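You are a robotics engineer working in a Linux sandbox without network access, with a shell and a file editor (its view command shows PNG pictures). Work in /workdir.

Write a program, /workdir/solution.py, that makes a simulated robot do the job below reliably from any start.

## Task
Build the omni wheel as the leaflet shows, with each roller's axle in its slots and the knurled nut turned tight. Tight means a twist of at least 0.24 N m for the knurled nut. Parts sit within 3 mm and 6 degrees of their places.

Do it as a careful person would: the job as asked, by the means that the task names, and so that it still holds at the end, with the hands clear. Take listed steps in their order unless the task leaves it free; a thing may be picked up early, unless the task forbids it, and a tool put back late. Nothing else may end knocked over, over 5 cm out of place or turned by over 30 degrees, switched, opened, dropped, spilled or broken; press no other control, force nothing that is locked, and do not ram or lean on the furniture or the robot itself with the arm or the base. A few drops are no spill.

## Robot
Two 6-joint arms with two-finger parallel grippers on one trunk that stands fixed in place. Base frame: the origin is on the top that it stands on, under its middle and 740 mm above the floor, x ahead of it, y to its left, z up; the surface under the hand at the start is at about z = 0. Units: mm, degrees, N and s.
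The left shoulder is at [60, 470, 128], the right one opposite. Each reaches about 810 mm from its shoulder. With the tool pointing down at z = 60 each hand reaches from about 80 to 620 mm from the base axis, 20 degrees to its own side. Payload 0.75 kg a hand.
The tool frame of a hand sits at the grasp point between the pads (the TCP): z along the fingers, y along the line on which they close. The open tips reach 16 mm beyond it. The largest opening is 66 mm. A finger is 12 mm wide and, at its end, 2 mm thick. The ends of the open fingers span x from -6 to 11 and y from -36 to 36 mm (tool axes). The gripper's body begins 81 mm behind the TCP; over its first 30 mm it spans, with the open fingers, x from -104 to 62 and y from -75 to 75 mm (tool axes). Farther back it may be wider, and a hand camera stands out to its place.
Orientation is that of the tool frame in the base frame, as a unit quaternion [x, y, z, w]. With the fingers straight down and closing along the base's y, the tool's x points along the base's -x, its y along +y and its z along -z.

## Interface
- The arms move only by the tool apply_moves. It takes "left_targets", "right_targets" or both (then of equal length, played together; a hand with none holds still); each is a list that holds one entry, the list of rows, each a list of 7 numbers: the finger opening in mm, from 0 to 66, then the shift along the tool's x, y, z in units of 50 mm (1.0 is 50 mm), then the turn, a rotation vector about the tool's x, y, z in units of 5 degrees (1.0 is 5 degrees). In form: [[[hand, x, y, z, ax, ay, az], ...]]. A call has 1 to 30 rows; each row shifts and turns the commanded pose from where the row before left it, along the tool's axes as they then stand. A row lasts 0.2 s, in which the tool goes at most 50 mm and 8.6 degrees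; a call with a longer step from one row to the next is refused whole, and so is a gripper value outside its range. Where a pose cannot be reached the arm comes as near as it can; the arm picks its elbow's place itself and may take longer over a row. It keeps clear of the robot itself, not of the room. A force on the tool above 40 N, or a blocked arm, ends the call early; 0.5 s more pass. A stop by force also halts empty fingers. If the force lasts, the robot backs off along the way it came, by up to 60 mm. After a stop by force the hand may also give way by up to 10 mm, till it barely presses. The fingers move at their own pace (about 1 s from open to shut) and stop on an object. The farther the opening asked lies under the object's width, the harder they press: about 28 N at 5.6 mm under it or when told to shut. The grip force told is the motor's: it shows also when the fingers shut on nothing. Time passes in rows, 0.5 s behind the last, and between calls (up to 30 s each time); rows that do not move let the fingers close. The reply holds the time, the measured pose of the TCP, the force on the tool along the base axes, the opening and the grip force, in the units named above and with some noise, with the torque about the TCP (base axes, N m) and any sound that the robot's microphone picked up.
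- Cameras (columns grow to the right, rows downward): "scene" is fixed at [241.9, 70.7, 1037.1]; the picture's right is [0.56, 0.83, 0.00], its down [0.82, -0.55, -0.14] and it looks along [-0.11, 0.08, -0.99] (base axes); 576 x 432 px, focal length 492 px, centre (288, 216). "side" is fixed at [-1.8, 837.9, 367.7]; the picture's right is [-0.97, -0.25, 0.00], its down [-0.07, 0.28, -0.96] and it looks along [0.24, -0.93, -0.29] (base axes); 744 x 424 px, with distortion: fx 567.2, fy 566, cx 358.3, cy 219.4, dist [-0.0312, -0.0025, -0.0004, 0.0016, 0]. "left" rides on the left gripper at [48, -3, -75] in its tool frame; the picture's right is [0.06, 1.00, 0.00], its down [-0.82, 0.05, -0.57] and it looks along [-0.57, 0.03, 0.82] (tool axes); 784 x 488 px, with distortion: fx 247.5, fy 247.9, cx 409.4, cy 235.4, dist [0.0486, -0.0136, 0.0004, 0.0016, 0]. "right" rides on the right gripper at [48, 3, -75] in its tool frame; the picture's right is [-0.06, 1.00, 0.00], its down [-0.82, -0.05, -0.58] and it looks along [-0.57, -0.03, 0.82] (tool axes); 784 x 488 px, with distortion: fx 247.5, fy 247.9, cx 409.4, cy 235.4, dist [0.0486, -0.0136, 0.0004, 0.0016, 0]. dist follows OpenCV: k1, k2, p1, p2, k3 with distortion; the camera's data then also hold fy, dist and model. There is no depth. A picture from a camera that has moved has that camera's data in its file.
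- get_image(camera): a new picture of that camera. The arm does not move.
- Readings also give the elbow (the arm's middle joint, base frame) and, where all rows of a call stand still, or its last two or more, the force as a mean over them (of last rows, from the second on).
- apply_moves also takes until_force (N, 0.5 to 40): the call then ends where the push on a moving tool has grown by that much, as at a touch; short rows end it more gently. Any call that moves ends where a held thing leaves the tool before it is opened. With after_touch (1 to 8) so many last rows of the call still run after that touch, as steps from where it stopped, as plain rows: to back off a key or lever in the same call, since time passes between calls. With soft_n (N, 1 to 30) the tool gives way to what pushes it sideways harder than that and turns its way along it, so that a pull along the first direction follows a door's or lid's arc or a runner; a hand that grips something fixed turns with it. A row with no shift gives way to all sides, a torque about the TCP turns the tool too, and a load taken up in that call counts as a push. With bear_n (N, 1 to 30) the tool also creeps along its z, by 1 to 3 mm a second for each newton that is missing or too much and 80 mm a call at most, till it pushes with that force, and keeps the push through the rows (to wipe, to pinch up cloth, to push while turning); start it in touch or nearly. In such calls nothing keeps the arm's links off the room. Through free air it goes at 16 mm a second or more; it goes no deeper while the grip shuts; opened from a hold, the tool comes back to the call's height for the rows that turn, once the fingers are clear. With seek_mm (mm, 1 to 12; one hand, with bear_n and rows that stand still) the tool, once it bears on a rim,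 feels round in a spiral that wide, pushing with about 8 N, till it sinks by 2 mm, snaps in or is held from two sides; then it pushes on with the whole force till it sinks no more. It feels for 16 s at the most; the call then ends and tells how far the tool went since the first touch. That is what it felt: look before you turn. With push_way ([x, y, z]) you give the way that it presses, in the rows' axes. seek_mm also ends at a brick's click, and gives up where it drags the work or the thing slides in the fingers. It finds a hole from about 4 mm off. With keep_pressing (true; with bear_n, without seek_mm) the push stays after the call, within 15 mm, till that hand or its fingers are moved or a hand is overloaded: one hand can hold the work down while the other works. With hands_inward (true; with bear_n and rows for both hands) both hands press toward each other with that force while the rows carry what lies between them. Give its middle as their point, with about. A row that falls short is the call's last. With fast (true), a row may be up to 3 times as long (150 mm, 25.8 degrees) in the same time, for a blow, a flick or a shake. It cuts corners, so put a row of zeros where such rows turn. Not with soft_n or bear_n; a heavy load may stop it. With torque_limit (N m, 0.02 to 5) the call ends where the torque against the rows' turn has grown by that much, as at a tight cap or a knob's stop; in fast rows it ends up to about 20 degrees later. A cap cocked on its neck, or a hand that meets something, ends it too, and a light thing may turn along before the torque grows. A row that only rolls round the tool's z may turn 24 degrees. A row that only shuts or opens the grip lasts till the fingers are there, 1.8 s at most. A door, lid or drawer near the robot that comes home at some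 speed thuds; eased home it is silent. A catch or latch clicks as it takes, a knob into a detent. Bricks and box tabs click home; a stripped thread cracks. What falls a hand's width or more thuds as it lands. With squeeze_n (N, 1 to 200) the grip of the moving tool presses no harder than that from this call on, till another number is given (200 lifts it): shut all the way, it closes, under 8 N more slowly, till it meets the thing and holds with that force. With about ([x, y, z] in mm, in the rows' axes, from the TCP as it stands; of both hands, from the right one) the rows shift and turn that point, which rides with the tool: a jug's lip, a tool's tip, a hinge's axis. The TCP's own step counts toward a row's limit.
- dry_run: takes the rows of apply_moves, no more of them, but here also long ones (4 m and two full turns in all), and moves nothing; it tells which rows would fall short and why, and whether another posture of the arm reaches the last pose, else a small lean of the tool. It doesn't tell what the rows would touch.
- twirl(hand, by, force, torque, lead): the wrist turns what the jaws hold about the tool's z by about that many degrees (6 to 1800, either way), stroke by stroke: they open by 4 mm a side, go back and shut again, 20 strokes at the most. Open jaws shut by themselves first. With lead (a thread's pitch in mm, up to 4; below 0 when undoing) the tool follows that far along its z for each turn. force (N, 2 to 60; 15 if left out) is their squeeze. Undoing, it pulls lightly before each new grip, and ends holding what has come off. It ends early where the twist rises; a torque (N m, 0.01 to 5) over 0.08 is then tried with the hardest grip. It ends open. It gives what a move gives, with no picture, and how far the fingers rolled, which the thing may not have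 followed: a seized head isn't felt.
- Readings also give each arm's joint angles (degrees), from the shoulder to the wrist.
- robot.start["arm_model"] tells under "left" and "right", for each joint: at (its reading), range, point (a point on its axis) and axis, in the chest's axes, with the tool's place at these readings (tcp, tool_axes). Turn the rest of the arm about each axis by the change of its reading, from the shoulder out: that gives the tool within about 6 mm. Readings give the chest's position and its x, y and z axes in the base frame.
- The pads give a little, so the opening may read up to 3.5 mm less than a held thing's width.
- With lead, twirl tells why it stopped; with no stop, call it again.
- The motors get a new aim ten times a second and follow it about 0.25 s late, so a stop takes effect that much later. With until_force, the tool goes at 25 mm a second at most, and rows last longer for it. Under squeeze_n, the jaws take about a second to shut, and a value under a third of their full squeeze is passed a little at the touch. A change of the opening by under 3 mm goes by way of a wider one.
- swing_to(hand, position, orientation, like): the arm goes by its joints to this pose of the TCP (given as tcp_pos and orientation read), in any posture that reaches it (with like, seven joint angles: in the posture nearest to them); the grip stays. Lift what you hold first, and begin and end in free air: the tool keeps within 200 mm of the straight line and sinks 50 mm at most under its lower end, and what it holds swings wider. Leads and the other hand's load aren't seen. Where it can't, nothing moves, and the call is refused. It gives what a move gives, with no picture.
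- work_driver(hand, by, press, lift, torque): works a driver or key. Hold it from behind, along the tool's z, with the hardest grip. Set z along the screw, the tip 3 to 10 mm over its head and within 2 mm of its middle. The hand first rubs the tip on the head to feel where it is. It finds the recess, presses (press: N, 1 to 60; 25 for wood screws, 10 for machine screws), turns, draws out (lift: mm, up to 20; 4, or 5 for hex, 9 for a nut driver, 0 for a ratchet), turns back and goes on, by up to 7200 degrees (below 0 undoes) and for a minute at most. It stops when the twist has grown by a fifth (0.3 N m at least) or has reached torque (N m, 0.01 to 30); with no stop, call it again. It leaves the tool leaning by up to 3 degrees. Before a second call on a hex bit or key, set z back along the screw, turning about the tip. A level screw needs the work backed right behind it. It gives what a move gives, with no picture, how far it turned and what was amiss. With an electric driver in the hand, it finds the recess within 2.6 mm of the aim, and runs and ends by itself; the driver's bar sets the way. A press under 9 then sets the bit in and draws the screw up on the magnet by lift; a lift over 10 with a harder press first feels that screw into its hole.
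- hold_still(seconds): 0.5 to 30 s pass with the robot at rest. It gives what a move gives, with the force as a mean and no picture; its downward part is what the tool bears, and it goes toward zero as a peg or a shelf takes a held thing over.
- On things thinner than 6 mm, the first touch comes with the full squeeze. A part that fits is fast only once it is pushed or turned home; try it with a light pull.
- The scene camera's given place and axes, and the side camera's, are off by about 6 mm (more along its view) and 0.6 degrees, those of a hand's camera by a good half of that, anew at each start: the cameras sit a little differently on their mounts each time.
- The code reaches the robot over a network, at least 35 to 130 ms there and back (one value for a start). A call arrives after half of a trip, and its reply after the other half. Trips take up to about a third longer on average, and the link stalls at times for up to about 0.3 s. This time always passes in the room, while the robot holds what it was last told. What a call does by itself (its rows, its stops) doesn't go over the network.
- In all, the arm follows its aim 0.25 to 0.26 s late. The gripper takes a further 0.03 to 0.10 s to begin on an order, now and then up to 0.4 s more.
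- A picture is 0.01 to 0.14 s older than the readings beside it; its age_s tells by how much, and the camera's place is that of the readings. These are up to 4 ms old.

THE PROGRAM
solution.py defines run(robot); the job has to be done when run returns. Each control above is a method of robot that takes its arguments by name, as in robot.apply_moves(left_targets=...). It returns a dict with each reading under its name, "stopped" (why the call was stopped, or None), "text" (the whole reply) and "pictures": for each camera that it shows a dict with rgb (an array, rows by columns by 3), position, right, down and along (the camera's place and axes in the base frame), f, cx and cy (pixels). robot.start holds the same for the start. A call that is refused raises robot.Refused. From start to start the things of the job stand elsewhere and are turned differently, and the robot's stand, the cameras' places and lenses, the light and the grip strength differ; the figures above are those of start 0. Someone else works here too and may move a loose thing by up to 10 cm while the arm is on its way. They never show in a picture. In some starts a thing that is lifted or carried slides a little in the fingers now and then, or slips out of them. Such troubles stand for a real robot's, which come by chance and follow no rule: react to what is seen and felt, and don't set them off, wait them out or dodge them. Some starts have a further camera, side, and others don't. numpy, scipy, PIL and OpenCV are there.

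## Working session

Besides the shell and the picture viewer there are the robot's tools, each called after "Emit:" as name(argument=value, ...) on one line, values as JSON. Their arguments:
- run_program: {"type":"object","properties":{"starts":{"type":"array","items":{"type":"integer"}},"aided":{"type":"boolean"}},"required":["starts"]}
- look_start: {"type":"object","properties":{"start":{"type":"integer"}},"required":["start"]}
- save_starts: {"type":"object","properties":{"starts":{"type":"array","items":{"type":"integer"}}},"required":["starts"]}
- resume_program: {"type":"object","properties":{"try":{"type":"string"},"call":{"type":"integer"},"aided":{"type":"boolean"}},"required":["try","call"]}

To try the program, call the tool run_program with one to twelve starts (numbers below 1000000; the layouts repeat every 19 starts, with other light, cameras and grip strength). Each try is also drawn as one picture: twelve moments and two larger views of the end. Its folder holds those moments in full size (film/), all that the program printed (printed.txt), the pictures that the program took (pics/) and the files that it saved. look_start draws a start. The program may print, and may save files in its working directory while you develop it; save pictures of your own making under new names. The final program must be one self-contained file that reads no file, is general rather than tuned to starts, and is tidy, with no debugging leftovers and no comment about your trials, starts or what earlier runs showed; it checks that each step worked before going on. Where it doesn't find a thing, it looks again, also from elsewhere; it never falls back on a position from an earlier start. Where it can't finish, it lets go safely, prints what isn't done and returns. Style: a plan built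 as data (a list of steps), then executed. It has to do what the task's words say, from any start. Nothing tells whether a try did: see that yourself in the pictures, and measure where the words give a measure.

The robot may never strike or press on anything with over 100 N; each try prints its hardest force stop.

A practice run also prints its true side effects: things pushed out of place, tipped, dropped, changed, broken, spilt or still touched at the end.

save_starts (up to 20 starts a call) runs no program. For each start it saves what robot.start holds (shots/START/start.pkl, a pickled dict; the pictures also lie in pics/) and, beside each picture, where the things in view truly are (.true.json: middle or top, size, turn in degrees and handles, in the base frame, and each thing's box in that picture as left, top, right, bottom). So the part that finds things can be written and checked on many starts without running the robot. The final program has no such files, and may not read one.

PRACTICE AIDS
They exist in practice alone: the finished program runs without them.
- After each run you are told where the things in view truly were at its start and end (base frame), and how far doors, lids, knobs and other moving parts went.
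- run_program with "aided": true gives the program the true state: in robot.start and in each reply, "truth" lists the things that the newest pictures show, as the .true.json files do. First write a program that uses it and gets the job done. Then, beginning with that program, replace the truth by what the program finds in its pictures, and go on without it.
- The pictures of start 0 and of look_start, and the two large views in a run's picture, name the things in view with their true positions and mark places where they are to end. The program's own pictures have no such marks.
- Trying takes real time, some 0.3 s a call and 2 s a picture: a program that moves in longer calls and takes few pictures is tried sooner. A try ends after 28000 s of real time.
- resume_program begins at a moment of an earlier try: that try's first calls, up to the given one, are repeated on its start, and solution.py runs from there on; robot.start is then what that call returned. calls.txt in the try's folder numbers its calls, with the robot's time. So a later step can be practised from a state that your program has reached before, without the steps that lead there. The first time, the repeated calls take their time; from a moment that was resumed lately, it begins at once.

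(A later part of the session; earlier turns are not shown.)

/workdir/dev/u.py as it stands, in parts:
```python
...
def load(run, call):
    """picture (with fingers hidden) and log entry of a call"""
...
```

Emit:
run_program(starts=[39,40,43,44,46,47,48,50,51,52,53,55], aided=true)

```text
start 39: the program ran to its end; ended at 941 s after 523 calls; force stops 0; side effects: none; picture: runs/027_start39/film.png
truly, at the start (base frame, mm): lower hub middle [203.0, -40.0, 23.0], turned -103.0 degrees; roller middle [91.0, -19.0, 12.0], turned -121.0 degrees; roller middle [281.0, 262.0, 19.0], turned 75.0 degrees; roller middle [216.0, 101.0, 12.0], turned 55.0 degrees; roller middle [397.0, 234.0, 12.0], turned 166.0 degrees; roller middle [98.0, 221.0, 12.0], turned 19.0 degrees; roller middle [384.0, 286.0, 12.0], turned 176.0 degrees; upper hub middle [138.0, -259.0, 10.0], turned 74.0 degrees; knurled nut middle [259.0, -351.0, 8.0], turned 108.0 degrees; leaflet middle [491.0, -48.0, 133.0], turned -91.0 degrees; roller holder middle [255.0, 230.0, 10.0], turned -90.0 degrees; parts bin middle [540.0, 500.0, 63.0], turned -90.0 degrees
truly, at the end (base frame, mm): lower hub middle [191.0, -141.0, 23.0], turned -132.0 degrees; roller middle [156.0, -179.0, 13.0], turned 138.0 degrees; roller middle [207.0, -190.0, 13.0], turned 18.0 degrees; roller middle [226.0, -101.0, 13.0], turned 138.0 degrees; roller middle [141.0, -129.0, 13.0], turned -102.0 degrees; roller middle [176.0, -91.0, 13.0], turned 18.0 degrees; roller middle [243.0, -151.0, 13.0], turned -102.0 degrees; upper hub middle [191.0, -141.0, 26.0], turned -72.0 degrees; knurled nut middle [191.0, -141.0, 43.0], turned 97.0 degrees; roller holder middle [257.0, 233.0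, 10.0], turned -92.0 degrees; parts bin middle [540.0, 500.0, 63.0], turned -90.0 degrees; tape measure middle [590.0, -440.0, 33.0], turned -65.0 degrees
Setback (calibrate the arms): the views of the lower hub do not agree
Setback (lay roller 6 in its slots): the roller is not where it was
Setback (lay roller 6 in its slots): the roller is not where it was
Setback (lay roller 6 in its slots): the roller is not where it was
Setback (lay roller 6 in its slots): no roller is within reach
Setback (lay roller 6 in its slots): the roller is not where it was
Setback (lay roller 6 in its slots): no roller is within reach
Setback (lay roller 6 in its slots): the roller is not where it was
The wheel is built and its nut is tight.
t=941 calls=523 cpu=64

start 40: the program ran to its end; ended at 1148 s after 604 calls; force stops 0; side effects: none; picture: runs/027_start40/film.png
truly, at the start (base frame, mm): lower hub middle [347.0, -62.0, 23.0], turned 108.0 degrees; roller middle [446.0, 269.0, 12.0], turned 28.0 degrees; roller middle [306.0, 107.0, 12.0], turned -14.0 degrees; roller middle [130.0, 34.0, 12.0], turned 57.0 degrees; roller middle [154.0, 261.0, 12.0], turned -12.0 degrees; roller middle [228.0, -30.0, 12.0], turned 167.0 degrees; roller middle [433.0, 109.0, 12.0], turned -15.0 degrees; upper hub middle [82.0, -176.0, 10.0], turned 75.0 degrees; knurled nut middle [347.0, -226.0, 8.0], turned -155.0 degrees; roller holder middle [305.0, 230.0, 10.0], turned -90.0 degrees; leaflet middle [580.0, -25.0, 133.0], turned -87.0 degrees; parts bin middle [590.0, 500.0, 63.0], turned -90.0 degrees
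truly, at the end (base frame, mm): lower hub middle [341.0, -71.0, 23.0], turned 109.0 degrees; roller middle [306.0, -111.0, 13.0], turned 139.0 degrees; roller middle [325.0, -22.0, 13.0], turned 19.0 degrees; roller middle [357.0, -120.0, 13.0], turned 19.0 degrees; roller middle [258.0, -142.0, 11.0], turned -42.0 degrees; roller middle [392.0, -81.0, 13.0], turned -102.0 degrees; roller middle [375.0, -32.0, 13.0], turned -41.0 degrees; upper hub middle [82.0, -176.0, 10.0], turned 75.0 degrees; knurled nut middle [347.0, -226.0, 8.0], turned -155.0 degrees; roller holder middle [305.0, 230.0, 10.0], turned -90.0 degrees; parts bin middle [590.0, 500.0, 63.0], turned -90.0 degrees; tape measure middle [640.0, -440.0, 33.0], turned -65.0 degrees
Setback (lay roller 4 in its slots): the fingers do not get down to the roller
Setback (lay roller 5 in its slots): the roller is not where it was
Setback (lay roller 4 in its slots): the roller's axle does not go into its slots
Setback (lay roller 5 in its slots): the roller is not where it was
Setback (lay roller 5 in its slots): the roller is not where it was
Setback (lay roller 6 in its slots): no roller is to be seen
Setback (lay roller 6 in its slots): the roller is not where it was
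Setback (lay roller 5 in its slots): the roller is not where it was
Setback (lay roller 6 in its slots): no roller is to be seen
Setback (lay roller 6 in its slots): the roller is not where it was
Setback (lay roller 6 in its slots): no roller is to be seen
Setback (lay roller 6 in its slots): the roller is not where it was
Setback (lay roller 5 in its slots): the roller is not where it was
Setback (lay roller 6 in its slots): no roller is to be seen
Setback (lay roller 5 in its slots): the roller is not where it was
Setback (lay roller 6 in its slots): no roller is to be seen
Not done: lay roller 5 in its slots, and the steps after it.
t=1148 calls=604 cpu=111

start 43: the program ran to its end; ended at 1044 s after 603 calls; force stops 0; side effects: none; picture: runs/027_start43/film.png
truly, at the start (base frame, mm): lower hub middle [266.0, -76.0, 23.0], turned -110.0 degrees; roller middle [95.0, -93.0, 12.0], turned -102.0 degrees; roller middle [375.0, 11.0, 12.0], turned -82.0 degrees; roller middle [108.0, 141.0, 12.0], turned -29.0 degrees; roller middle [360.0, -287.0, 12.0], turned 176.0 degrees; roller middle [401.0, 263.0, 12.0], turned 57.0 degrees; roller middle [332.0, 238.0, 12.0], turned -156.0 degrees; upper hub middle [210.0, -348.0, 10.0], turned -13.0 degrees; knurled nut middle [388.0, -88.0, 8.0], turned -138.0 degrees; roller holder middle [305.0, 130.0, 10.0], turned -90.0 degrees; leaflet middle [569.0, -66.0, 133.0], turned -94.0 degrees; parts bin middle [590.0, 400.0, 63.0], turned -90.0 degrees
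truly, at the end (base frame, mm): lower hub middle [228.0, -111.0, 23.0], turned 140.0 degrees; roller middle [187.0, -78.0, 13.0], turned 50.0 degrees; roller middle [268.0, -144.0, 13.0], turned -130.0 degrees; roller middle [276.0, -92.0, 13.0], turned 110.0 degrees; roller middle [179.0, -130.0, 13.0], turned 110.0 degrees; roller middle [236.0, -60.0, 13.0], turned -10.0 degrees; roller middle [219.0, -162.0, 13.0], turned 170.0 degrees; upper hub middle [228.0, -111.0, 26.0], turned -160.0 degrees; knurled nut middle [228.0, -111.0, 43.0], turned 110.0 degrees; parts bin middle [590.0, 400.0, 63.0], turned -90.0 degrees; roller holder middle [305.0, 130.0, 10.0], turned -90.0 degrees; tape measure middle [640.0, -540.0, 33.0], turned -65.0 degrees
Setback (lay roller 6 in its slots): the roller is not where it was
Setback (lay roller 6 in its slots): no roller is within reach
Setback (lay roller 6 in its slots): the roller is not where it was
Setback (lay roller 6 in its slots): the roller is not where it was
Setback (lay roller 4 in its slots): the roller is not where it was
Setback (lay roller 5 in its slots): the roller is not where it was
Setback (run the nut down): stopped in row 3 (right hand): the held thing left the tool; the commanded pose is now the measured one
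The wheel is built and its nut is tight.
t=1044 calls=603 cpu=48

start 44: the program ran to its end; ended at 48 s after 29 calls; force stops 0; side effects: none; picture: runs/027_start44/film.png
truly, at the start (base frame, mm): lower hub middle [209.0, 72.0, 23.0], turned -5.0 degrees; roller middle [65.0, 237.0, 12.0], turned -176.0 degrees; roller middle [296.0, 183.0, 12.0], turned 156.0 degrees; roller middle [229.0, 392.0, 11.0], turned 151.0 degrees; roller middle [88.0, 153.0, 12.0], turned -30.0 degrees; roller middle [371.0, 217.0, 12.0], turned 130.0 degrees; roller middle [431.0, 243.0, 12.0], turned -101.0 degrees; upper hub middle [213.0, -140.0, 10.0], turned -61.0 degrees; knurled nut middle [287.0, -357.0, 8.0], turned 1.0 degrees; leaflet middle [525.0, -48.0, 133.0], turned -80.0 degrees; roller holder middle [255.0, 280.0, 10.0], turned -90.0 degrees; parts bin middle [540.0, 550.0, 63.0], turned -90.0 degrees; tape measure middle [590.0, -390.0, 33.0], turned -65.0 degrees
truly, at the end (base frame, mm): lower hub middle [209.0, 72.0, 23.0], turned -5.0 degrees; roller middle [65.0, 237.0, 12.0], turned -176.0 degrees; roller middle [296.0, 183.0, 12.0], turned 156.0 degrees; roller middle [229.0, 392.0, 11.0], turned 151.0 degrees; roller middle [88.0, 153.0, 12.0], turned -30.0 degrees; roller middle [371.0, 217.0, 12.0], turned 130.0 degrees; roller middle [431.0, 243.0, 12.0], turned -101.0 degrees; upper hub middle [213.0, -140.0, 10.0], turned -61.0 degrees; knurled nut middle [287.0, -357.0, 8.0], turned 1.0 degrees; roller holder middle [255.0, 280.0, 10.0], turned -90.0 degrees; parts bin middle [540.0, 550.0, 63.0], turned -90.0 degrees; leaflet middle [525.0, -48.0, 133.0], turned -80.0 degrees
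in row 5 (right hand): the arm was blocked (upper arm on something outside); the commanded pose is now the measured one
Setback (find the parts): stopped in row 5 (right hand): the arm was blocked (upper arm on something outside); the commanded pose is now the measured one
Setback (find the parts): stopped in row 5 (right hand): the arm was blocked (upper arm on something outside); the commanded pose is now the measured one
Setback (find the parts): stopped in row 5 (right hand): the arm was blocked (upper arm on something outside); the commanded pose is now the measured one
Setback (find the parts): stopped in row 5 (right hand): the arm was blocked (upper arm on something outside); the commanded pose is now the measured one
Setback (find the parts): stopped in row 5 (right hand): the arm was blocked (upper arm on something outside); the commanded pose is now the measured one
Setback (find the parts): stopped in row 5 (right hand): the arm was blocked (upper arm on something outside); the commanded pose is now the measured one
Setback (find the parts): stopped in row 5 (right hand): the arm was blocked (upper arm on something outside); the commanded pose is now the measured one
Setback (find the parts): stopped in row 5 (right hand): the arm was blocked (upper arm on something outside); the commanded pose is now the measured one
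Setback (find the parts): stopped in row 5 (right hand): the arm was blocked (upper arm on something outside); the commanded pose is now the measured one
Setback (find the parts): stopped in row 5 (right hand): the arm was blocked (upper arm on something outside); the commanded pose is now the measured one
Setback (find the parts): stopped in row 5 (right hand): the arm was blocked (upper arm on something outside); the commanded pose is now the measured one
Setback (find the parts): stopped in row 5 (right hand): the arm was blocked (upper arm on something outside); the commanded pose is now the measured one
Setback (find the parts): stopped in row 5 (right hand): the arm was blocked (upper arm on something outside); the commanded pose is now the measured one
Setback (find the parts): stopped in row 5 (right hand): the arm was blocked (upper arm on something outside); the commanded pose is now the measured one
Setback (find the parts): stopped in row 5 (right hand): the arm was blocked (upper arm on something outside); the commanded pose is now the measured one
Not done: find the parts, and the steps after it.
t=48 calls=29 cpu=1

start 46: the program ran to its end; ended at 674 s after 396 calls; force stops 0; side effects: none; picture: runs/027_start46/film.png
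truly, at the start (base frame, mm): lower hub middle [243.0, -57.0, 23.0], turned 2.0 degrees; roller middle [80.0, -20.0, 12.0], turned -94.0 degrees; roller middle [356.0, 270.0, 12.0], turned -165.0 degrees; roller middle [227.0, 263.0, 12.0], turned -81.0 degrees; roller middle [313.0, 199.0, 12.0], turned 46.0 degrees; roller middle [44.0, 226.0, 19.0], turned -121.0 degrees; roller middle [214.0, 174.0, 12.0], turned -43.0 degrees; upper hub middle [240.0, -260.0, 10.0], turned 63.0 degrees; knurled nut middle [108.0, -346.0, 8.0], turned 128.0 degrees; leaflet middle [463.0, -65.0, 133.0], turned -88.0 degrees; parts bin middle [490.0, 450.0, 63.0], turned -90.0 degrees; roller holder middle [91.0, 197.0, 10.0], turned -86.0 degrees
truly, at the end (base frame, mm): lower hub middle [243.0, -57.0, 23.0], turned 1.0 degrees; roller middle [218.0, -102.0, 13.0], turned 151.0 degrees; roller middle [295.0, -55.0, 13.0], turned -89.0 degrees; roller middle [190.0, -58.0, 13.0], turned -89.0 degrees; roller middle [216.0, -12.0, 13.0], turned 31.0 degrees; roller middle [269.0, -101.0, 13.0], turned -149.0 degrees; roller middle [267.0, -11.0, 13.0], turned -28.0 degrees; upper hub middle [243.0, -56.0, 26.0], turned -179.0 degrees; knurled nut middle [108.0, -346.0, 8.0], turned 128.0 degrees; parts bin middle [490.0, 450.0, 63.0], turned -90.0 degrees; tape measure middle [540.0, -490.0, 33.0], turned -65.0 degrees; roller holder middle [71.0, 199.0, 10.0], turned -86.0 degrees
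Setback (lay roller 1 in its slots): the roller is not where it was
Setback (lay roller 5 in its slots): the roller is not where it was
Setback (start the nut): the right arm does not follow
Setback (start the nut): the right arm does not follow
Setback (start the nut): the right arm does not follow
Setback (start the nut): the right arm does not follow
Setback (start the nut): the right arm does not follow
Setback (start the nut): the right arm does not follow
Not done: start the nut, and the steps after it.
t=674 calls=392 cpu=40

start 47: the program ran to its end; ended at 45 s after 29 calls; force stops 0; side effects: none; picture: runs/027_start47/film.png
truly, at the start (base frame, mm): lower hub middle [217.0, 71.0, 23.0], turned -102.0 degrees; roller middle [-4.0, 223.0, 12.0], turned 138.0 degrees; roller middle [390.0, 346.0, 12.0], turned 121.0 degrees; roller middle [313.0, 175.0, 12.0], turned 171.0 degrees; roller middle [94.0, 203.0, 12.0], turned 49.0 degrees; roller middle [348.0, 122.0, 12.0], turned 160.0 degrees; roller middle [79.0, 112.0, 12.0], turned -103.0 degrees; upper hub middle [201.0, -198.0, 10.0], turned 3.0 degrees; knurled nut middle [390.0, -135.0, 8.0], turned -124.0 degrees; leaflet middle [550.0, 78.0, 133.0], turned -94.0 degrees; roller holder middle [255.0, 280.0, 10.0], turned -90.0 degrees; parts bin middle [540.0, 550.0, 63.0], turned -90.0 degrees
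truly, at the end (base frame, mm): lower hub middle [217.0, 71.0, 23.0], turned -102.0 degrees; roller middle [-4.0, 223.0, 12.0], turned 138.0 degrees; roller middle [390.0, 346.0, 12.0], turned 121.0 degrees; roller middle [313.0, 175.0, 12.0], turned 171.0 degrees; roller middle [94.0, 203.0, 12.0], turned 49.0 degrees; roller middle [348.0, 122.0, 12.0], turned 160.0 degrees; roller middle [79.0, 112.0, 12.0], turned -103.0 degrees; upper hub middle [201.0, -198.0, 10.0], turned 3.0 degrees; knurled nut middle [390.0, -135.0, 8.0], turned -124.0 degrees; roller holder middle [255.0, 280.0, 10.0], turned -90.0 degrees; parts bin middle [540.0, 550.0, 63.0], turned -90.0 degrees
in row 5 (right hand): the arm was blocked (upper arm on something outside); the commanded pose is now the measured one
Setback (find the parts): stopped in row 5 (right hand): the arm was blocked (upper arm on something outside); the commanded pose is now the measured one
Setback (find the parts): stopped in row 5 (right hand): the arm was blocked (upper arm on something outside); the commanded pose is now the measured one
Setback (find the parts): stopped in row 5 (right hand): the arm was blocked (upper arm on something outside); the commanded pose is now the measured one
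Setback (find the parts): stopped in row 5 (right hand): the arm was blocked (upper arm on something outside); the commanded pose is now the measured one
Setback (find the parts): stopped in row 5 (right hand): the arm was blocked (upper arm on something outside); the commanded pose is now the measured one
Setback (find the parts): stopped in row 5 (right hand): the arm was blocked (upper arm on something outside); the commanded pose is now the measured one
Setback (find the parts): stopped in row 5 (right hand): the arm was blocked (upper arm on something outside); the commanded pose is now the measured one
Setback (find the parts): stopped in row 3 (right hand): the arm was blocked (upper arm on something outside); the commanded pose is now the measured one
Setback (find the parts): stopped in row 5 (right hand): the arm was blocked (upper arm on something outside); the commanded pose is now the measured one
Setback (find the parts): stopped in row 5 (right hand): the arm was blocked (upper arm on something outside); the commanded pose is now the measured one
Setback (find the parts): stopped in row 5 (right hand): the arm was blocked (upper arm on something outside); the commanded pose is now the measured one
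Setback (find the parts): stopped in row 5 (right hand): the arm was blocked (upper arm on something outside); the commanded pose is now the measured one
Setback (find the parts): stopped in row 5 (right hand): the arm was blocked (upper arm on something outside); the commanded pose is now the measured one
Setback (find the parts): stopped in row 5 (right hand): the arm was blocked (upper arm on something outside); the commanded pose is now the measured one
Setback (find the parts): stopped in row 5 (right hand): the arm was blocked (upper arm on something outside); the commanded pose is now the measured one
Not done: find the parts, and the steps after it.
t=45 calls=29 cpu=1

start 48: the program ran to its end; ended at 1256 s after 667 calls; force stops 0; side effects: none; picture: runs/027_start48/film.png
truly, at the start (base frame, mm): lower hub middle [194.0, -27.0, 23.0], turned -135.0 degrees; roller middle [389.0, 184.0, 12.0], turned 121.0 degrees; roller middle [248.0, 285.0, 12.0], turned -162.0 degrees; roller middle [204.0, 148.0, 17.0], turned 32.0 degrees; roller middle [48.0, 234.0, 12.0], turned -38.0 degrees; roller middle [422.0, 251.0, 12.0], turned 26.0 degrees; roller middle [130.0, 143.0, 12.0], turned 96.0 degrees; upper hub middle [253.0, -263.0, 10.0], turned -141.0 degrees; knurled nut middle [55.0, -168.0, 8.0], turned 67.0 degrees; roller holder middle [255.0, 180.0, 10.0], turned -90.0 degrees; leaflet middle [501.0, -128.0, 133.0], turned -81.0 degrees; parts bin middle [540.0, 450.0, 63.0], turned -90.0 degrees
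truly, at the end (base frame, mm): lower hub middle [188.0, -36.0, 23.0], turned -148.0 degrees; roller middle [142.0, -12.0, 13.0], turned -118.0 degrees; roller middle [234.0, -60.0, 13.0], turned 62.0 degrees; roller middle [190.0, -88.0, 13.0], turned 2.0 degrees; roller middle [186.0, 16.0, 13.0], turned 2.0 degrees; roller middle [144.0, -64.0, 13.0], turned -58.0 degrees; roller middle [232.0, -9.0, 13.0], turned 122.0 degrees; upper hub middle [188.0, -36.0, 26.0], turned -29.0 degrees; knurled nut middle [188.0, -36.0, 43.0], turned 3.0 degrees; parts bin middle [540.0, 450.0, 63.0], turned -90.0 degrees; roller holder middle [261.0, 169.0, 10.0], turned -92.0 degrees; tape measure middle [590.0, -490.0, 33.0], turned -65.0 degrees; leaflet middle [501.0, -128.0, 133.0], turned -81.0 degrees
Setback (lay roller 1 in its slots): the roller is not where it was
Setback (lay roller 4 in its slots): the roller is not where it was
Setback (lay roller 5 in its slots): the roller is not where it was
Setback (lay roller 5 in its slots): the roller is not where it was
Setback (lay roller 5 in its slots): the fingers do not get down to the roller
Setback (lay roller 5 in its slots): the fingers do not get down to the roller
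Setback (lay roller 5 in its slots): the fingers do not get down to the roller
Setback (lay roller 6 in its slots): no roller is to be seen
Setback (lay roller 6 in its slots): the right arm does not follow
Setback (lay roller 6 in its slots): the roller is not where it was
Setback (lay roller 6 in its slots): no roller is to be seen
Setback (tighten the nut): the wheel is not where it was
The wheel is built and its nut is tight.
t=1256 calls=667 cpu=102

start 50: the program ran to its end; ended at 46 s after 29 calls; force stops 0; side effects: pressed on wall left with the arm or base; picture: runs/027_start50/film.png
truly, at the start (base frame, mm): lower hub middle [252.0, 77.0, 23.0], turned -87.0 degrees; roller middle [104.0, 341.0, 12.0], turned 92.0 degrees; roller middle [368.0, 74.0, 12.0], turned -171.0 degrees; roller middle [360.0, 125.0, 12.0], turned -153.0 degrees; roller middle [125.0, 172.0, 12.0], turned -53.0 degrees; roller middle [172.0, 373.0, 12.0], turned -85.0 degrees; roller middle [494.0, 308.0, 12.0], turned 95.0 degrees; upper hub middle [257.0, -146.0, 10.0], turned 158.0 degrees; knurled nut middle [58.0, -265.0, 8.0], turned -12.0 degrees; leaflet middle [537.0, -10.0, 133.0], turned -95.0 degrees; roller holder middle [255.0, 280.0, 10.0], turned -90.0 degrees; parts bin middle [540.0, 550.0, 63.0], turned -90.0 degrees
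truly, at the end (base frame, mm): lower hub middle [252.0, 77.0, 23.0], turned -87.0 degrees; roller middle [104.0, 341.0, 12.0], turned 92.0 degrees; roller middle [368.0, 74.0, 12.0], turned -171.0 degrees; roller middle [360.0, 125.0, 12.0], turned -153.0 degrees; roller middle [125.0, 172.0, 12.0], turned -53.0 degrees; roller middle [172.0, 373.0, 12.0], turned -85.0 degrees; roller middle [494.0, 308.0, 12.0], turned 95.0 degrees; upper hub middle [257.0, -146.0, 10.0], turned 158.0 degrees; knurled nut middle [58.0, -265.0, 8.0], turned -12.0 degrees; roller holder middle [255.0, 280.0, 10.0], turned -90.0 degrees; parts bin middle [540.0, 550.0, 63.0], turned -90.0 degrees
in row 5 (right hand): the arm was blocked (upper arm on something outside); the commanded pose is now the measured one
Setback (find the parts): stopped in row 5 (right hand): the arm was blocked (upper arm on something outside); the commanded pose is now the measured one
Setback (find the parts): stopped in row 5 (right hand): the arm was blocked (upper arm on something outside); the commanded pose is now the measured one
Setback (find the parts): stopped in row 5 (right hand): the arm was blocked (upper arm on something outside); the commanded pose is now the measured one
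Setback (find the parts): stopped in row 5 (right hand): the arm was blocked (upper arm on something outside); the commanded pose is now the measured one
Setback (find the parts): stopped in row 5 (right hand): the arm was blocked (upper arm on something outside); the commanded pose is now the measured one
Setback (find the parts): stopped in row 5 (right hand): the arm was blocked (upper arm on something outside); the commanded pose is now the measured one
Setback (find the parts): stopped in row 5 (right hand): the arm was blocked (upper arm on something outside); the commanded pose is now the measured one
Setback (find the parts): stopped in row 5 (right hand): the arm was blocked (upper arm on something outside); the commanded pose is now the measured one
Setback (find the parts): stopped in row 5 (right hand): the arm was blocked (upper arm on something outside); the commanded pose is now the measured one
Setback (find the parts): stopped in row 5 (right hand): the arm was blocked (upper arm on something outside); the commanded pose is now the measured one
Setback (find the parts): stopped in row 5 (right hand): the arm was blocked (upper arm on something outside); the commanded pose is now the measured one
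Setback (find the parts): stopped in row 5 (right hand): the arm was blocked (upper arm on something outside); the commanded pose is now the measured one
Setback (find the parts): stopped in row 5 (right hand): the arm was blocked (upper arm on something outside); the commanded pose is now the measured one
Setback (find the parts): stopped in row 5 (right hand): the arm was blocked (upper arm on something outside); the commanded pose is now the measured one
Setback (find the parts): stopped in row 5 (right hand): the arm was blocked (upper arm on something outside); the commanded pose is now the measured one
Not done: find the parts, and the steps after it.
t=46 calls=29 cpu=1

start 51: the program ran to its end; ended at 799 s after 481 calls; force stops 0; side effects: none; picture: runs/027_start51/film.png
truly, at the start (base frame, mm): lower hub middle [305.0, 20.0, 23.0], turned -78.0 degrees; roller middle [512.0, 216.0, 12.0], turned 179.0 degrees; roller middle [190.0, 205.0, 12.0], turned -32.0 degrees; roller middle [339.0, 126.0, 12.0], turned -99.0 degrees; roller middle [182.0, -1.0, 12.0], turned -75.0 degrees; roller middle [202.0, 324.0, 12.0], turned 80.0 degrees; roller middle [432.0, 200.0, 12.0], turned 90.0 degrees; upper hub middle [309.0, -154.0, 10.0], turned -174.0 degrees; knurled nut middle [389.0, -297.0, 8.0], turned 173.0 degrees; roller holder middle [305.0, 230.0, 10.0], turned -90.0 degrees; leaflet middle [572.0, -45.0, 133.0], turned -94.0 degrees
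truly, at the end (base frame, mm): lower hub middle [296.0, 11.0, 23.0], turned -85.0 degrees; roller middle [254.0, -19.0, 13.0], turned 125.0 degrees; roller middle [292.0, 63.0, 13.0], turned 5.0 degrees; roller middle [339.0, 41.0, 13.0], turned -55.0 degrees; roller middle [301.0, -41.0, 13.0], turned 5.0 degrees; roller middle [249.0, 33.0, 13.0], turned 65.0 degrees; roller middle [343.0, -11.0, 13.0], turned 65.0 degrees; upper hub middle [296.0, 11.0, 26.0], turned 95.0 degrees; knurled nut middle [296.0, 11.0, 43.0], turned 174.0 degrees; roller holder middle [305.0, 230.0, 10.0], turned -90.0 degrees; parts bin middle [590.0, 500.0, 63.0], turned -90.0 degrees; tape measure middle [640.0, -440.0, 33.0], turned -65.0 degrees
Setback (lay roller 5 in its slots): the roller is not where it was
Setback (lay roller 6 in its slots): the roller has slid in the fingers
Setback (tighten the nut): the wheel is not where it was
The wheel is built and its nut is tight.
t=799 calls=481 cpu=33

start 52: the program ran to its end; ended at 901 s after 457 calls; force stops 0; side effects: none; picture: runs/027_start52/film.png
truly, at the start (base frame, mm): lower hub middle [312.0, -129.0, 23.0], turned 5.0 degrees; roller middle [298.0, 237.0, 12.0], turned -59.0 degrees; roller middle [116.0, 146.0, 12.0], turned 119.0 degrees; roller middle [148.0, 26.0, 12.0], turned 89.0 degrees; roller middle [515.0, 190.0, 12.0], turned 169.0 degrees; roller middle [455.0, -40.0, 12.0], turned 147.0 degrees; roller middle [191.0, 191.0, 12.0], turned 96.0 degrees; upper hub middle [310.0, -369.0, 10.0], turned 112.0 degrees; knurled nut middle [168.0, -243.0, 8.0], turned 170.0 degrees; roller holder middle [305.0, 130.0, 10.0], turned -90.0 degrees; leaflet middle [604.0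, -73.0, 133.0], turned -88.0 degrees; parts bin middle [590.0, 400.0, 63.0], turned -90.0 degrees
truly, at the end (base frame, mm): lower hub middle [310.0, -130.0, 23.0], turned 3.0 degrees; roller middle [259.0, -132.0, 13.0], turned -87.0 degrees; roller middle [122.0, 45.0, 11.0], turned 150.0 degrees; roller middle [338.0, -174.0, 13.0], turned 33.0 degrees; roller middle [286.0, -176.0, 13.0], turned 153.0 degrees; roller middle [455.0, -40.0, 12.0], turned 147.0 degrees; roller middle [363.0, -127.0, 13.0], turned 93.0 degrees; upper hub middle [310.0, -369.0, 10.0], turned 112.0 degrees; knurled nut middle [168.0, -243.0, 8.0], turned 170.0 degrees; parts bin middle [590.0, 400.0, 63.0], turned -90.0 degrees; roller holder middle [305.0, 130.0, 10.0], turned -90.0 degrees; tape measure middle [640.0, -540.0, 33.0], turned -65.0 degrees
Setback (lay roller 1 in its slots): the roller is not where it was
Setback (lay roller 2 in its slots): the roller is not where it was
Setback (lay roller 3 in its slots): the roller is not where it was
Setback (lay roller 3 in its slots): the roller is not where it was
Setback (lay roller 4 in its slots): the roller is not where it was
Setback (lay roller 5 in its slots): the roller is not where it was
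Setback (lay roller 4 in its slots): there is no clear way for the right hand
Setback (lay roller 4 in its slots): the roller is not where it was
Setback (lay roller 4 in its slots): the roller is not where it was
Setback (lay roller 5 in its slots): no roller is to be seen
Setback (lay roller 5 in its slots): the roller is not where it was
Setback (lay roller 5 in its slots): the roller is not where it was
Setback (lay roller 5 in its slots): the roller is not where it was
Setback (lay roller 5 in its slots): no roller is to be seen
Setback (lay roller 5 in its slots): the roller is not where it was
Setback (lay roller 5 in its slots): the roller is not where it was
Not done: lay roller 5 in its slots, and the steps after it.
t=901 calls=457 cpu=95

start 53: the program ran to its end; ended at 556 s after 292 calls; force stops 1, the hardest at 46 N; side effects: none; picture: runs/027_start53/film.png
truly, at the start (base frame, mm): lower hub middle [364.0, -10.0, 23.0], turned 20.0 degrees; roller middle [212.0, 102.0, 12.0], turned -135.0 degrees; roller middle [265.0, 263.0, 17.0], turned 26.0 degrees; roller middle [376.0, 344.0, 12.0], turned -156.0 degrees; roller middle [457.0, 273.0, 12.0], turned 98.0 degrees; roller middle [417.0, 164.0, 12.0], turned 9.0 degrees; roller middle [120.0, 277.0, 12.0], turned 153.0 degrees; upper hub middle [154.0, -130.0, 10.0], turned -141.0 degrees; knurled nut middle [393.0, -280.0, 8.0], turned -116.0 degrees; leaflet middle [591.0, -46.0, 133.0], turned -89.0 degrees; roller holder middle [305.0, 230.0, 10.0], turned -90.0 degrees
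truly, at the end (base frame, mm): lower hub middle [355.0, -10.0, 23.0], turned 39.0 degrees; roller middle [396.0, 22.0, 13.0], turned -51.0 degrees; roller middle [265.0, 264.0, 16.0], turned 19.0 degrees; roller middle [240.0, 21.0, 11.0], turned 129.0 degrees; roller middle [307.0, 8.0, 13.0], turned 70.0 degrees; roller middle [346.0, 41.0, 13.0], turned -171.0 degrees; roller middle [120.0, 277.0, 12.0], turned 153.0 degrees; upper hub middle [154.0, -130.0, 10.0], turned -141.0 degrees; knurled nut middle [393.0, -280.0, 8.0], turned -116.0 degrees; roller holder middle [306.0, 229.0, 10.0], turned -91.0 degrees; parts bin middle [590.0, 500.0, 63.0], turned -90.0 degrees; tape measure middle [640.0, -440.0, 33.0], turned -65.0 degrees
Setback (lay roller 4 in its slots): stopped in row 5 (left hand): the force on the tool passed its limit at 46 N (the readings are from after the stop); the commanded pose is now the measured one
Setback (lay roller 3 in its slots): the roller's axle does not go into its slots
Setback (lay roller 4 in its slots): the roller is not where it was
Setback (lay roller 4 in its slots): the roller is not where it was
Setback (lay roller 4 in its slots): the roller is not where it was
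Setback (lay roller 4 in its slots): the roller is not where it was
Setback (lay roller 4 in its slots): the roller is not where it was
Setback (lay roller 4 in its slots): the roller is not where it was
Setback (lay roller 4 in its slots): the roller is not where it was
Not done: lay roller 4 in its slots, and the steps after it.
t=556 calls=292 cpu=51

start 55: the program ran to its end; ended at 506 s after 276 calls; force stops 0; side effects: none; picture: runs/027_start55/film.png
truly, at the start (base frame, mm): lower hub middle [247.0, -18.0, 23.0], turned -84.0 degrees; roller middle [2.0, 122.0, 12.0], turned -146.0 degrees; roller middle [349.0, -84.0, 12.0], turned -84.0 degrees; roller middle [68.0, 119.0, 12.0], turned -7.0 degrees; roller middle [283.0, 346.0, 12.0], turned 61.0 degrees; roller middle [120.0, 70.0, 12.0], turned 164.0 degrees; roller middle [435.0, 270.0, 12.0], turned -158.0 degrees; upper hub middle [214.0, -245.0, 10.0], turned -8.0 degrees; knurled nut middle [384.0, -263.0, 8.0], turned 35.0 degrees; leaflet middle [532.0, -10.0, 133.0], turned -89.0 degrees; roller holder middle [255.0, 180.0, 10.0], turned -90.0 degrees; parts bin middle [540.0, 450.0, 63.0], turned -90.0 degrees
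truly, at the end (base frame, mm): lower hub middle [249.0, -11.0, 23.0], turned -84.0 degrees; roller middle [291.0, 20.0, 13.0], turned 126.0 degrees; roller middle [349.0, -84.0, 12.0], turned -84.0 degrees; roller middle [243.0, 41.0, 13.0], turned 6.0 degrees; roller middle [202.0, 10.0, 13.0], turned 66.0 degrees; roller middle [120.0, 70.0, 12.0], turned 164.0 degrees; roller middle [297.0, -32.0, 13.0], turned -114.0 degrees; upper hub middle [214.0, -245.0, 10.0], turned -8.0 degrees; knurled nut middle [384.0, -263.0, 8.0], turned 35.0 degrees; parts bin middle [540.0, 450.0, 63.0], turned -90.0 degrees; roller holder middle [255.0, 180.0, 10.0], turned -90.0 degrees; tape measure middle [590.0, -490.0, 33.0], turned -65.0 degrees
Setback (lay roller 1 in its slots): the roller is not where it was
Setback (lay roller 1 in its slots): the roller is not where it was
Setback (lay roller 4 in its slots): the lower hub is not where it was
Setback (lay roller 4 in its slots): the roller is not where it was
Setback (lay roller 5 in its slots): the roller is not where it was
Setback (lay roller 5 in its slots): the roller is not where it was
Setback (lay roller 5 in its slots): the roller is not where it was
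Setback (lay roller 5 in its slots): the roller is not where it was
Setback (lay roller 5 in its slots): the roller is not where it was
Setback (lay roller 5 in its slots): the roller is not where it was
Setback (lay roller 5 in its slots): the roller is not where it was
Setback (lay roller 5 in its slots): the roller is not where it was
Not done: lay roller 5 in its slots, and the steps after it.
t=506 calls=276 cpu=46
```

```bash
cd /workdir; head -12 runs/027_start44/trace.txt | cut -c1-200; grep -E "right_(tcp|joint|elbow)" -a runs/027_start44/printed.txt | head; python3 - <<'EOF'
import pickle
for st in range(19):
    s=pickle.load(open(f'shots/{st}/start.pkl','rb'))
    print(st,s['left_tcp_pos'],s['left_joint angles'],s['right_tcp_pos'],s['right_joint angles'])
EOF
```

```text
  0     0 survey
  0     0   search lower hub
  0     0         resume
  2     3         move left to (240.9 363.4 250.0 h180.0 t0.0) miss [ 3.5  1.3 -4.8] roll -31
  3     6         move left to (270.0 470.0 250.0 h180.0 t0.0) miss [ 1.5  1.  -0. ] roll 0
  3     6         resume
  5    10         STOPPED stopped in row 12 (right hand): the arm was blocked (upper arm on something outside); the commanded pose is now the measured one
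  5    10         !! move stopped in row 12 (right hand): the arm was blocked (upper arm on something outside); the commanded pose is now the measured one
  5    10       !! overlook stopped in row 12 (right hand): the arm was blocked (upper arm on something outside); the commanded pose is now the measured one
  5    10     !! search stopped in row 12 (right hand): the arm was blocked (upper arm on something outside); the commanded pose is now the measured one
  5    10   !! survey stopped in row 12 (right hand): the arm was blocked (upper arm on something outside); the commanded pose is now the measured one
  5    10 free_hands
0 [301.0, 291.3, 321.8] [36.6, -8.4, 0.0, 81.3, 0.0, 107.6, 36.5] [349.5, -55.0, 214.0] [55.1, 34.0, 0.0, 42.5, 0.1, 104.4, 54.9]
1 [417.8, 290.0, 215.0] [26.8, 8.5, 0.0, 81.7, -0.1, 90.5, 26.7] [341.6, -93.9, 214.5] [53.2, 23.4, 0.0, 60.0, 0.0, 97.2, 53.1]
2 [320.9, 149.6, 236.1] [50.8, 11.3, 0.0, 73.9, 0.0, 95.6, 50.8] [336.9, -108.1, 214.5] [52.6, 20.1, 0.0, 65.1, 0.0, 95.5, 52.6]
3 [264.3, 325.0, 324.7] [35.4, -17.4, 0.0, 89.4, -0.1, 108.5, 35.4] [289.4, 2.6, 212.3] [64.1, 42.6, 0.0, 27.2, 0.1, 111.1, 64.0]
4 [361.1, 212.1, 215.1] [40.6, 7.6, 0.0, 82.9, 0.0, 90.2, 40.5] [337.9, -104.9, 214.2] [52.7, 20.9, 0.0, 63.9, 0.1, 95.9, 52.6]
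5 [339.5, 102.8, 213.1] [52.7, 21.6, 0.0, 63.2, 0.0, 96.1, 52.6] [342.6, -240.0, 267.2] [39.1, 1.9, 0.0, 80.3, 0.0, 98.5, 39.0]
6 [283.0, 213.5, 286.8] [49.0, -2.3, 0.0, 81.5, 0.0, 101.4, 48.9] [347.8, -68.8, 213.7] [54.4, 30.0, 0.0, 49.4, -0.1, 101.5, 54.3]
7 [321.5, 268.7, 290.6] [37.6, -4.0, 0.0, 82.7, 0.0, 102.0, 37.5] [348.6, -62.5, 212.0] [54.7, 31.7, 0.0, 46.7, 0.1, 102.4, 54.6]
8 [372.3, 191.1, 214.6] [41.8, 12.2, 0.0, 76.7, 0.0, 91.9, 41.7] [275.7, -90.6, 270.0] [60.4, 17.7, 0.0, 58.0, 0.0, 105.0, 60.3]
9 [394.9, 385.4, 257.6] [14.2, -2.0, 0.0, 86.8, -0.1, 95.9, 14.1] [290.2, -0.6, 211.9] [63.9, 40.9, 0.0, 30.5, 0.1, 109.5, 63.8]
10 [343.5, 338.9, 269.1] [24.9, -8.3, 0.0, 91.5, -0.1, 97.1, 24.8] [396.0, -469.7, 204.3] [0.1, -3.8, 0.0, 99.0, 0.0, 85.5, 0.1]
11 [309.4, 173.8, 267.6] [49.9, 6.5, 0.0, 74.3, 0.0, 99.9, 49.8] [327.3, -134.8, 215.3] [51.5, 14.2, 0.0, 73.8, -0.1, 92.7, 51.4]
12 [336.3, 248.9, 275.6] [38.7, 0.1, 0.0, 80.8, 0.0, 99.8, 38.6] [346.2, -73.5, 212.8] [54.2, 28.6, 0.0, 51.9, 0.1, 100.3, 54.0]
13 [324.5, 141.7, 214.3] [51.2, 12.6, 0.0, 76.2, -0.1, 91.7, 51.1] [326.5, -136.9, 214.4] [51.4, 13.7, 0.0, 74.6, 0.0, 92.3, 51.3]
14 [327.4, 135.2, 214.6] [51.4, 14.2, 0.0, 73.8, 0.0, 92.8, 51.2] [327.1, -135.5, 214.7] [51.4, 14.1, 0.0, 73.9, 0.1, 92.8, 51.3]
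15 [268.5, 231.9, 334.3] [48.8, -4.4, 0.0, 74.5, -0.1, 110.5, 48.8] [350.7, -47.5, 212.9] [55.5, 36.7, 0.0, 37.9, 0.1, 106.4, 55.3]
16 [342.6, 240.5, 243.8] [39.1, 1.4, 0.0, 85.3, 0.0, 93.9, 39.0] [352.9, -33.0, 213.3] [56.2, 43.2, 0.0, 25.8, 0.0, 111.8, 56.0]
17 [376.0, 183.7, 214.1] [42.2, 13.8, 0.0, 74.6, 0.0, 92.3, 42.2] [283.9, -59.4, 243.1] [61.4, 24.3, 0.0, 53.1, 0.1, 103.5, 61.3]
18 [310.4, 281.2, 305.5] [37.1, -6.7, 0.0, 82.7, -0.1, 104.4, 37.0] [289.3, -18.4, 213.0] [63.1, 34.3, 0.0, 42.1, 0.0, 104.5, 63.0]
```

View /workdir/runs/027_start50/film.png

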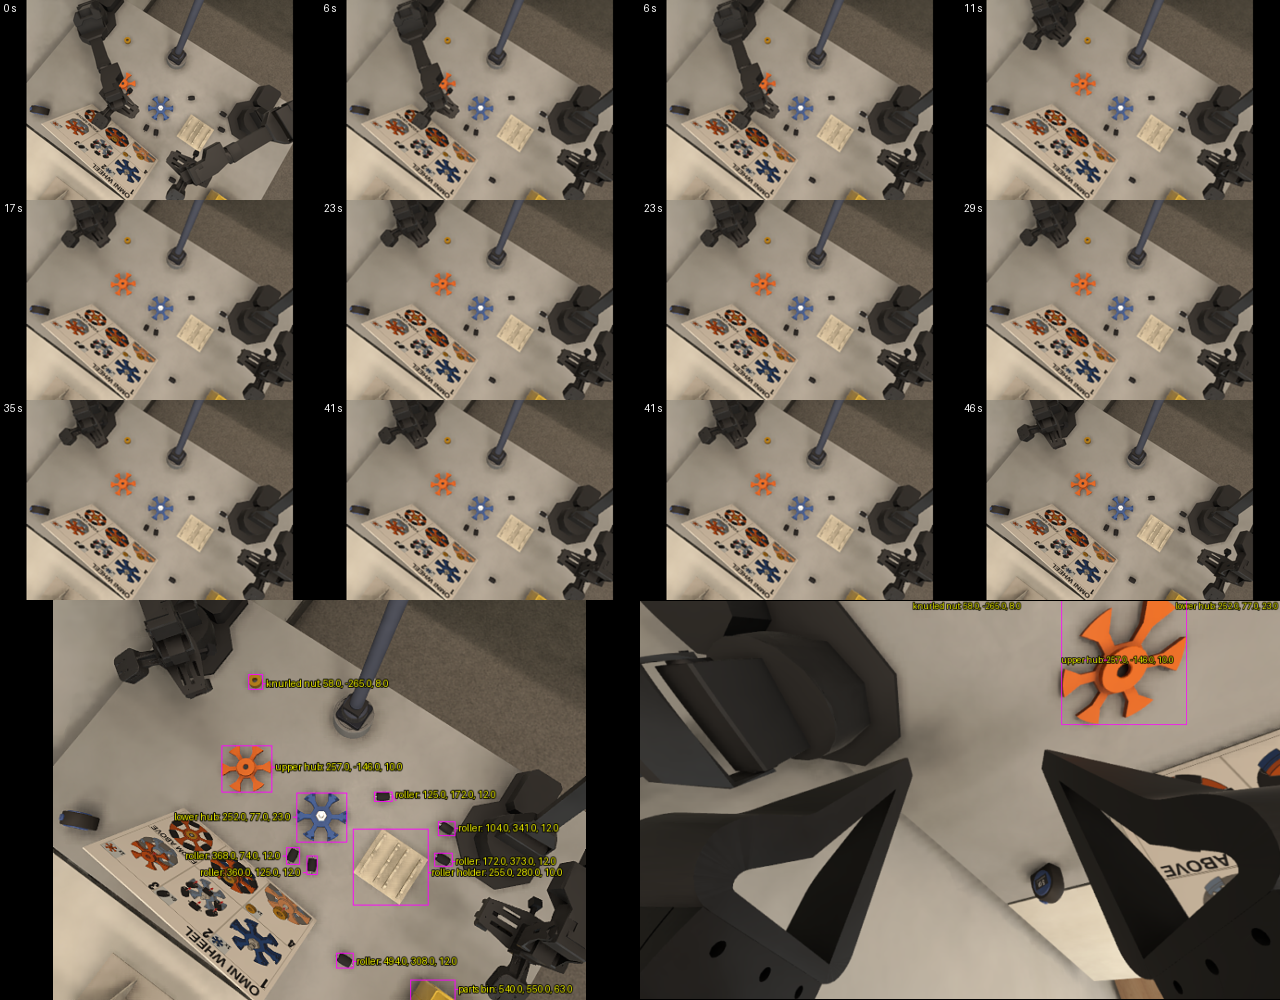

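```bash
cd /workdir && wc -l src/*.py && ls runs | tail -20
```

```text
  157 src/a_geometry.py
  300 src/b_vision.py
  139 src/c_search.py
  162 src/d_room.py
  263 src/e_arm.py
  318 src/f_bench.py
  426 src/g_job.py
   36 src/h_plan.py
 1801 total
024_start0
024_start4
025_start23
025_start4
025_start42
026_start23
026_start4
026_start42
027_start39
027_start40
027_start43
027_start44
027_start46
027_start47
027_start48
027_start50
027_start51
027_start52
027_start53
027_start55
```

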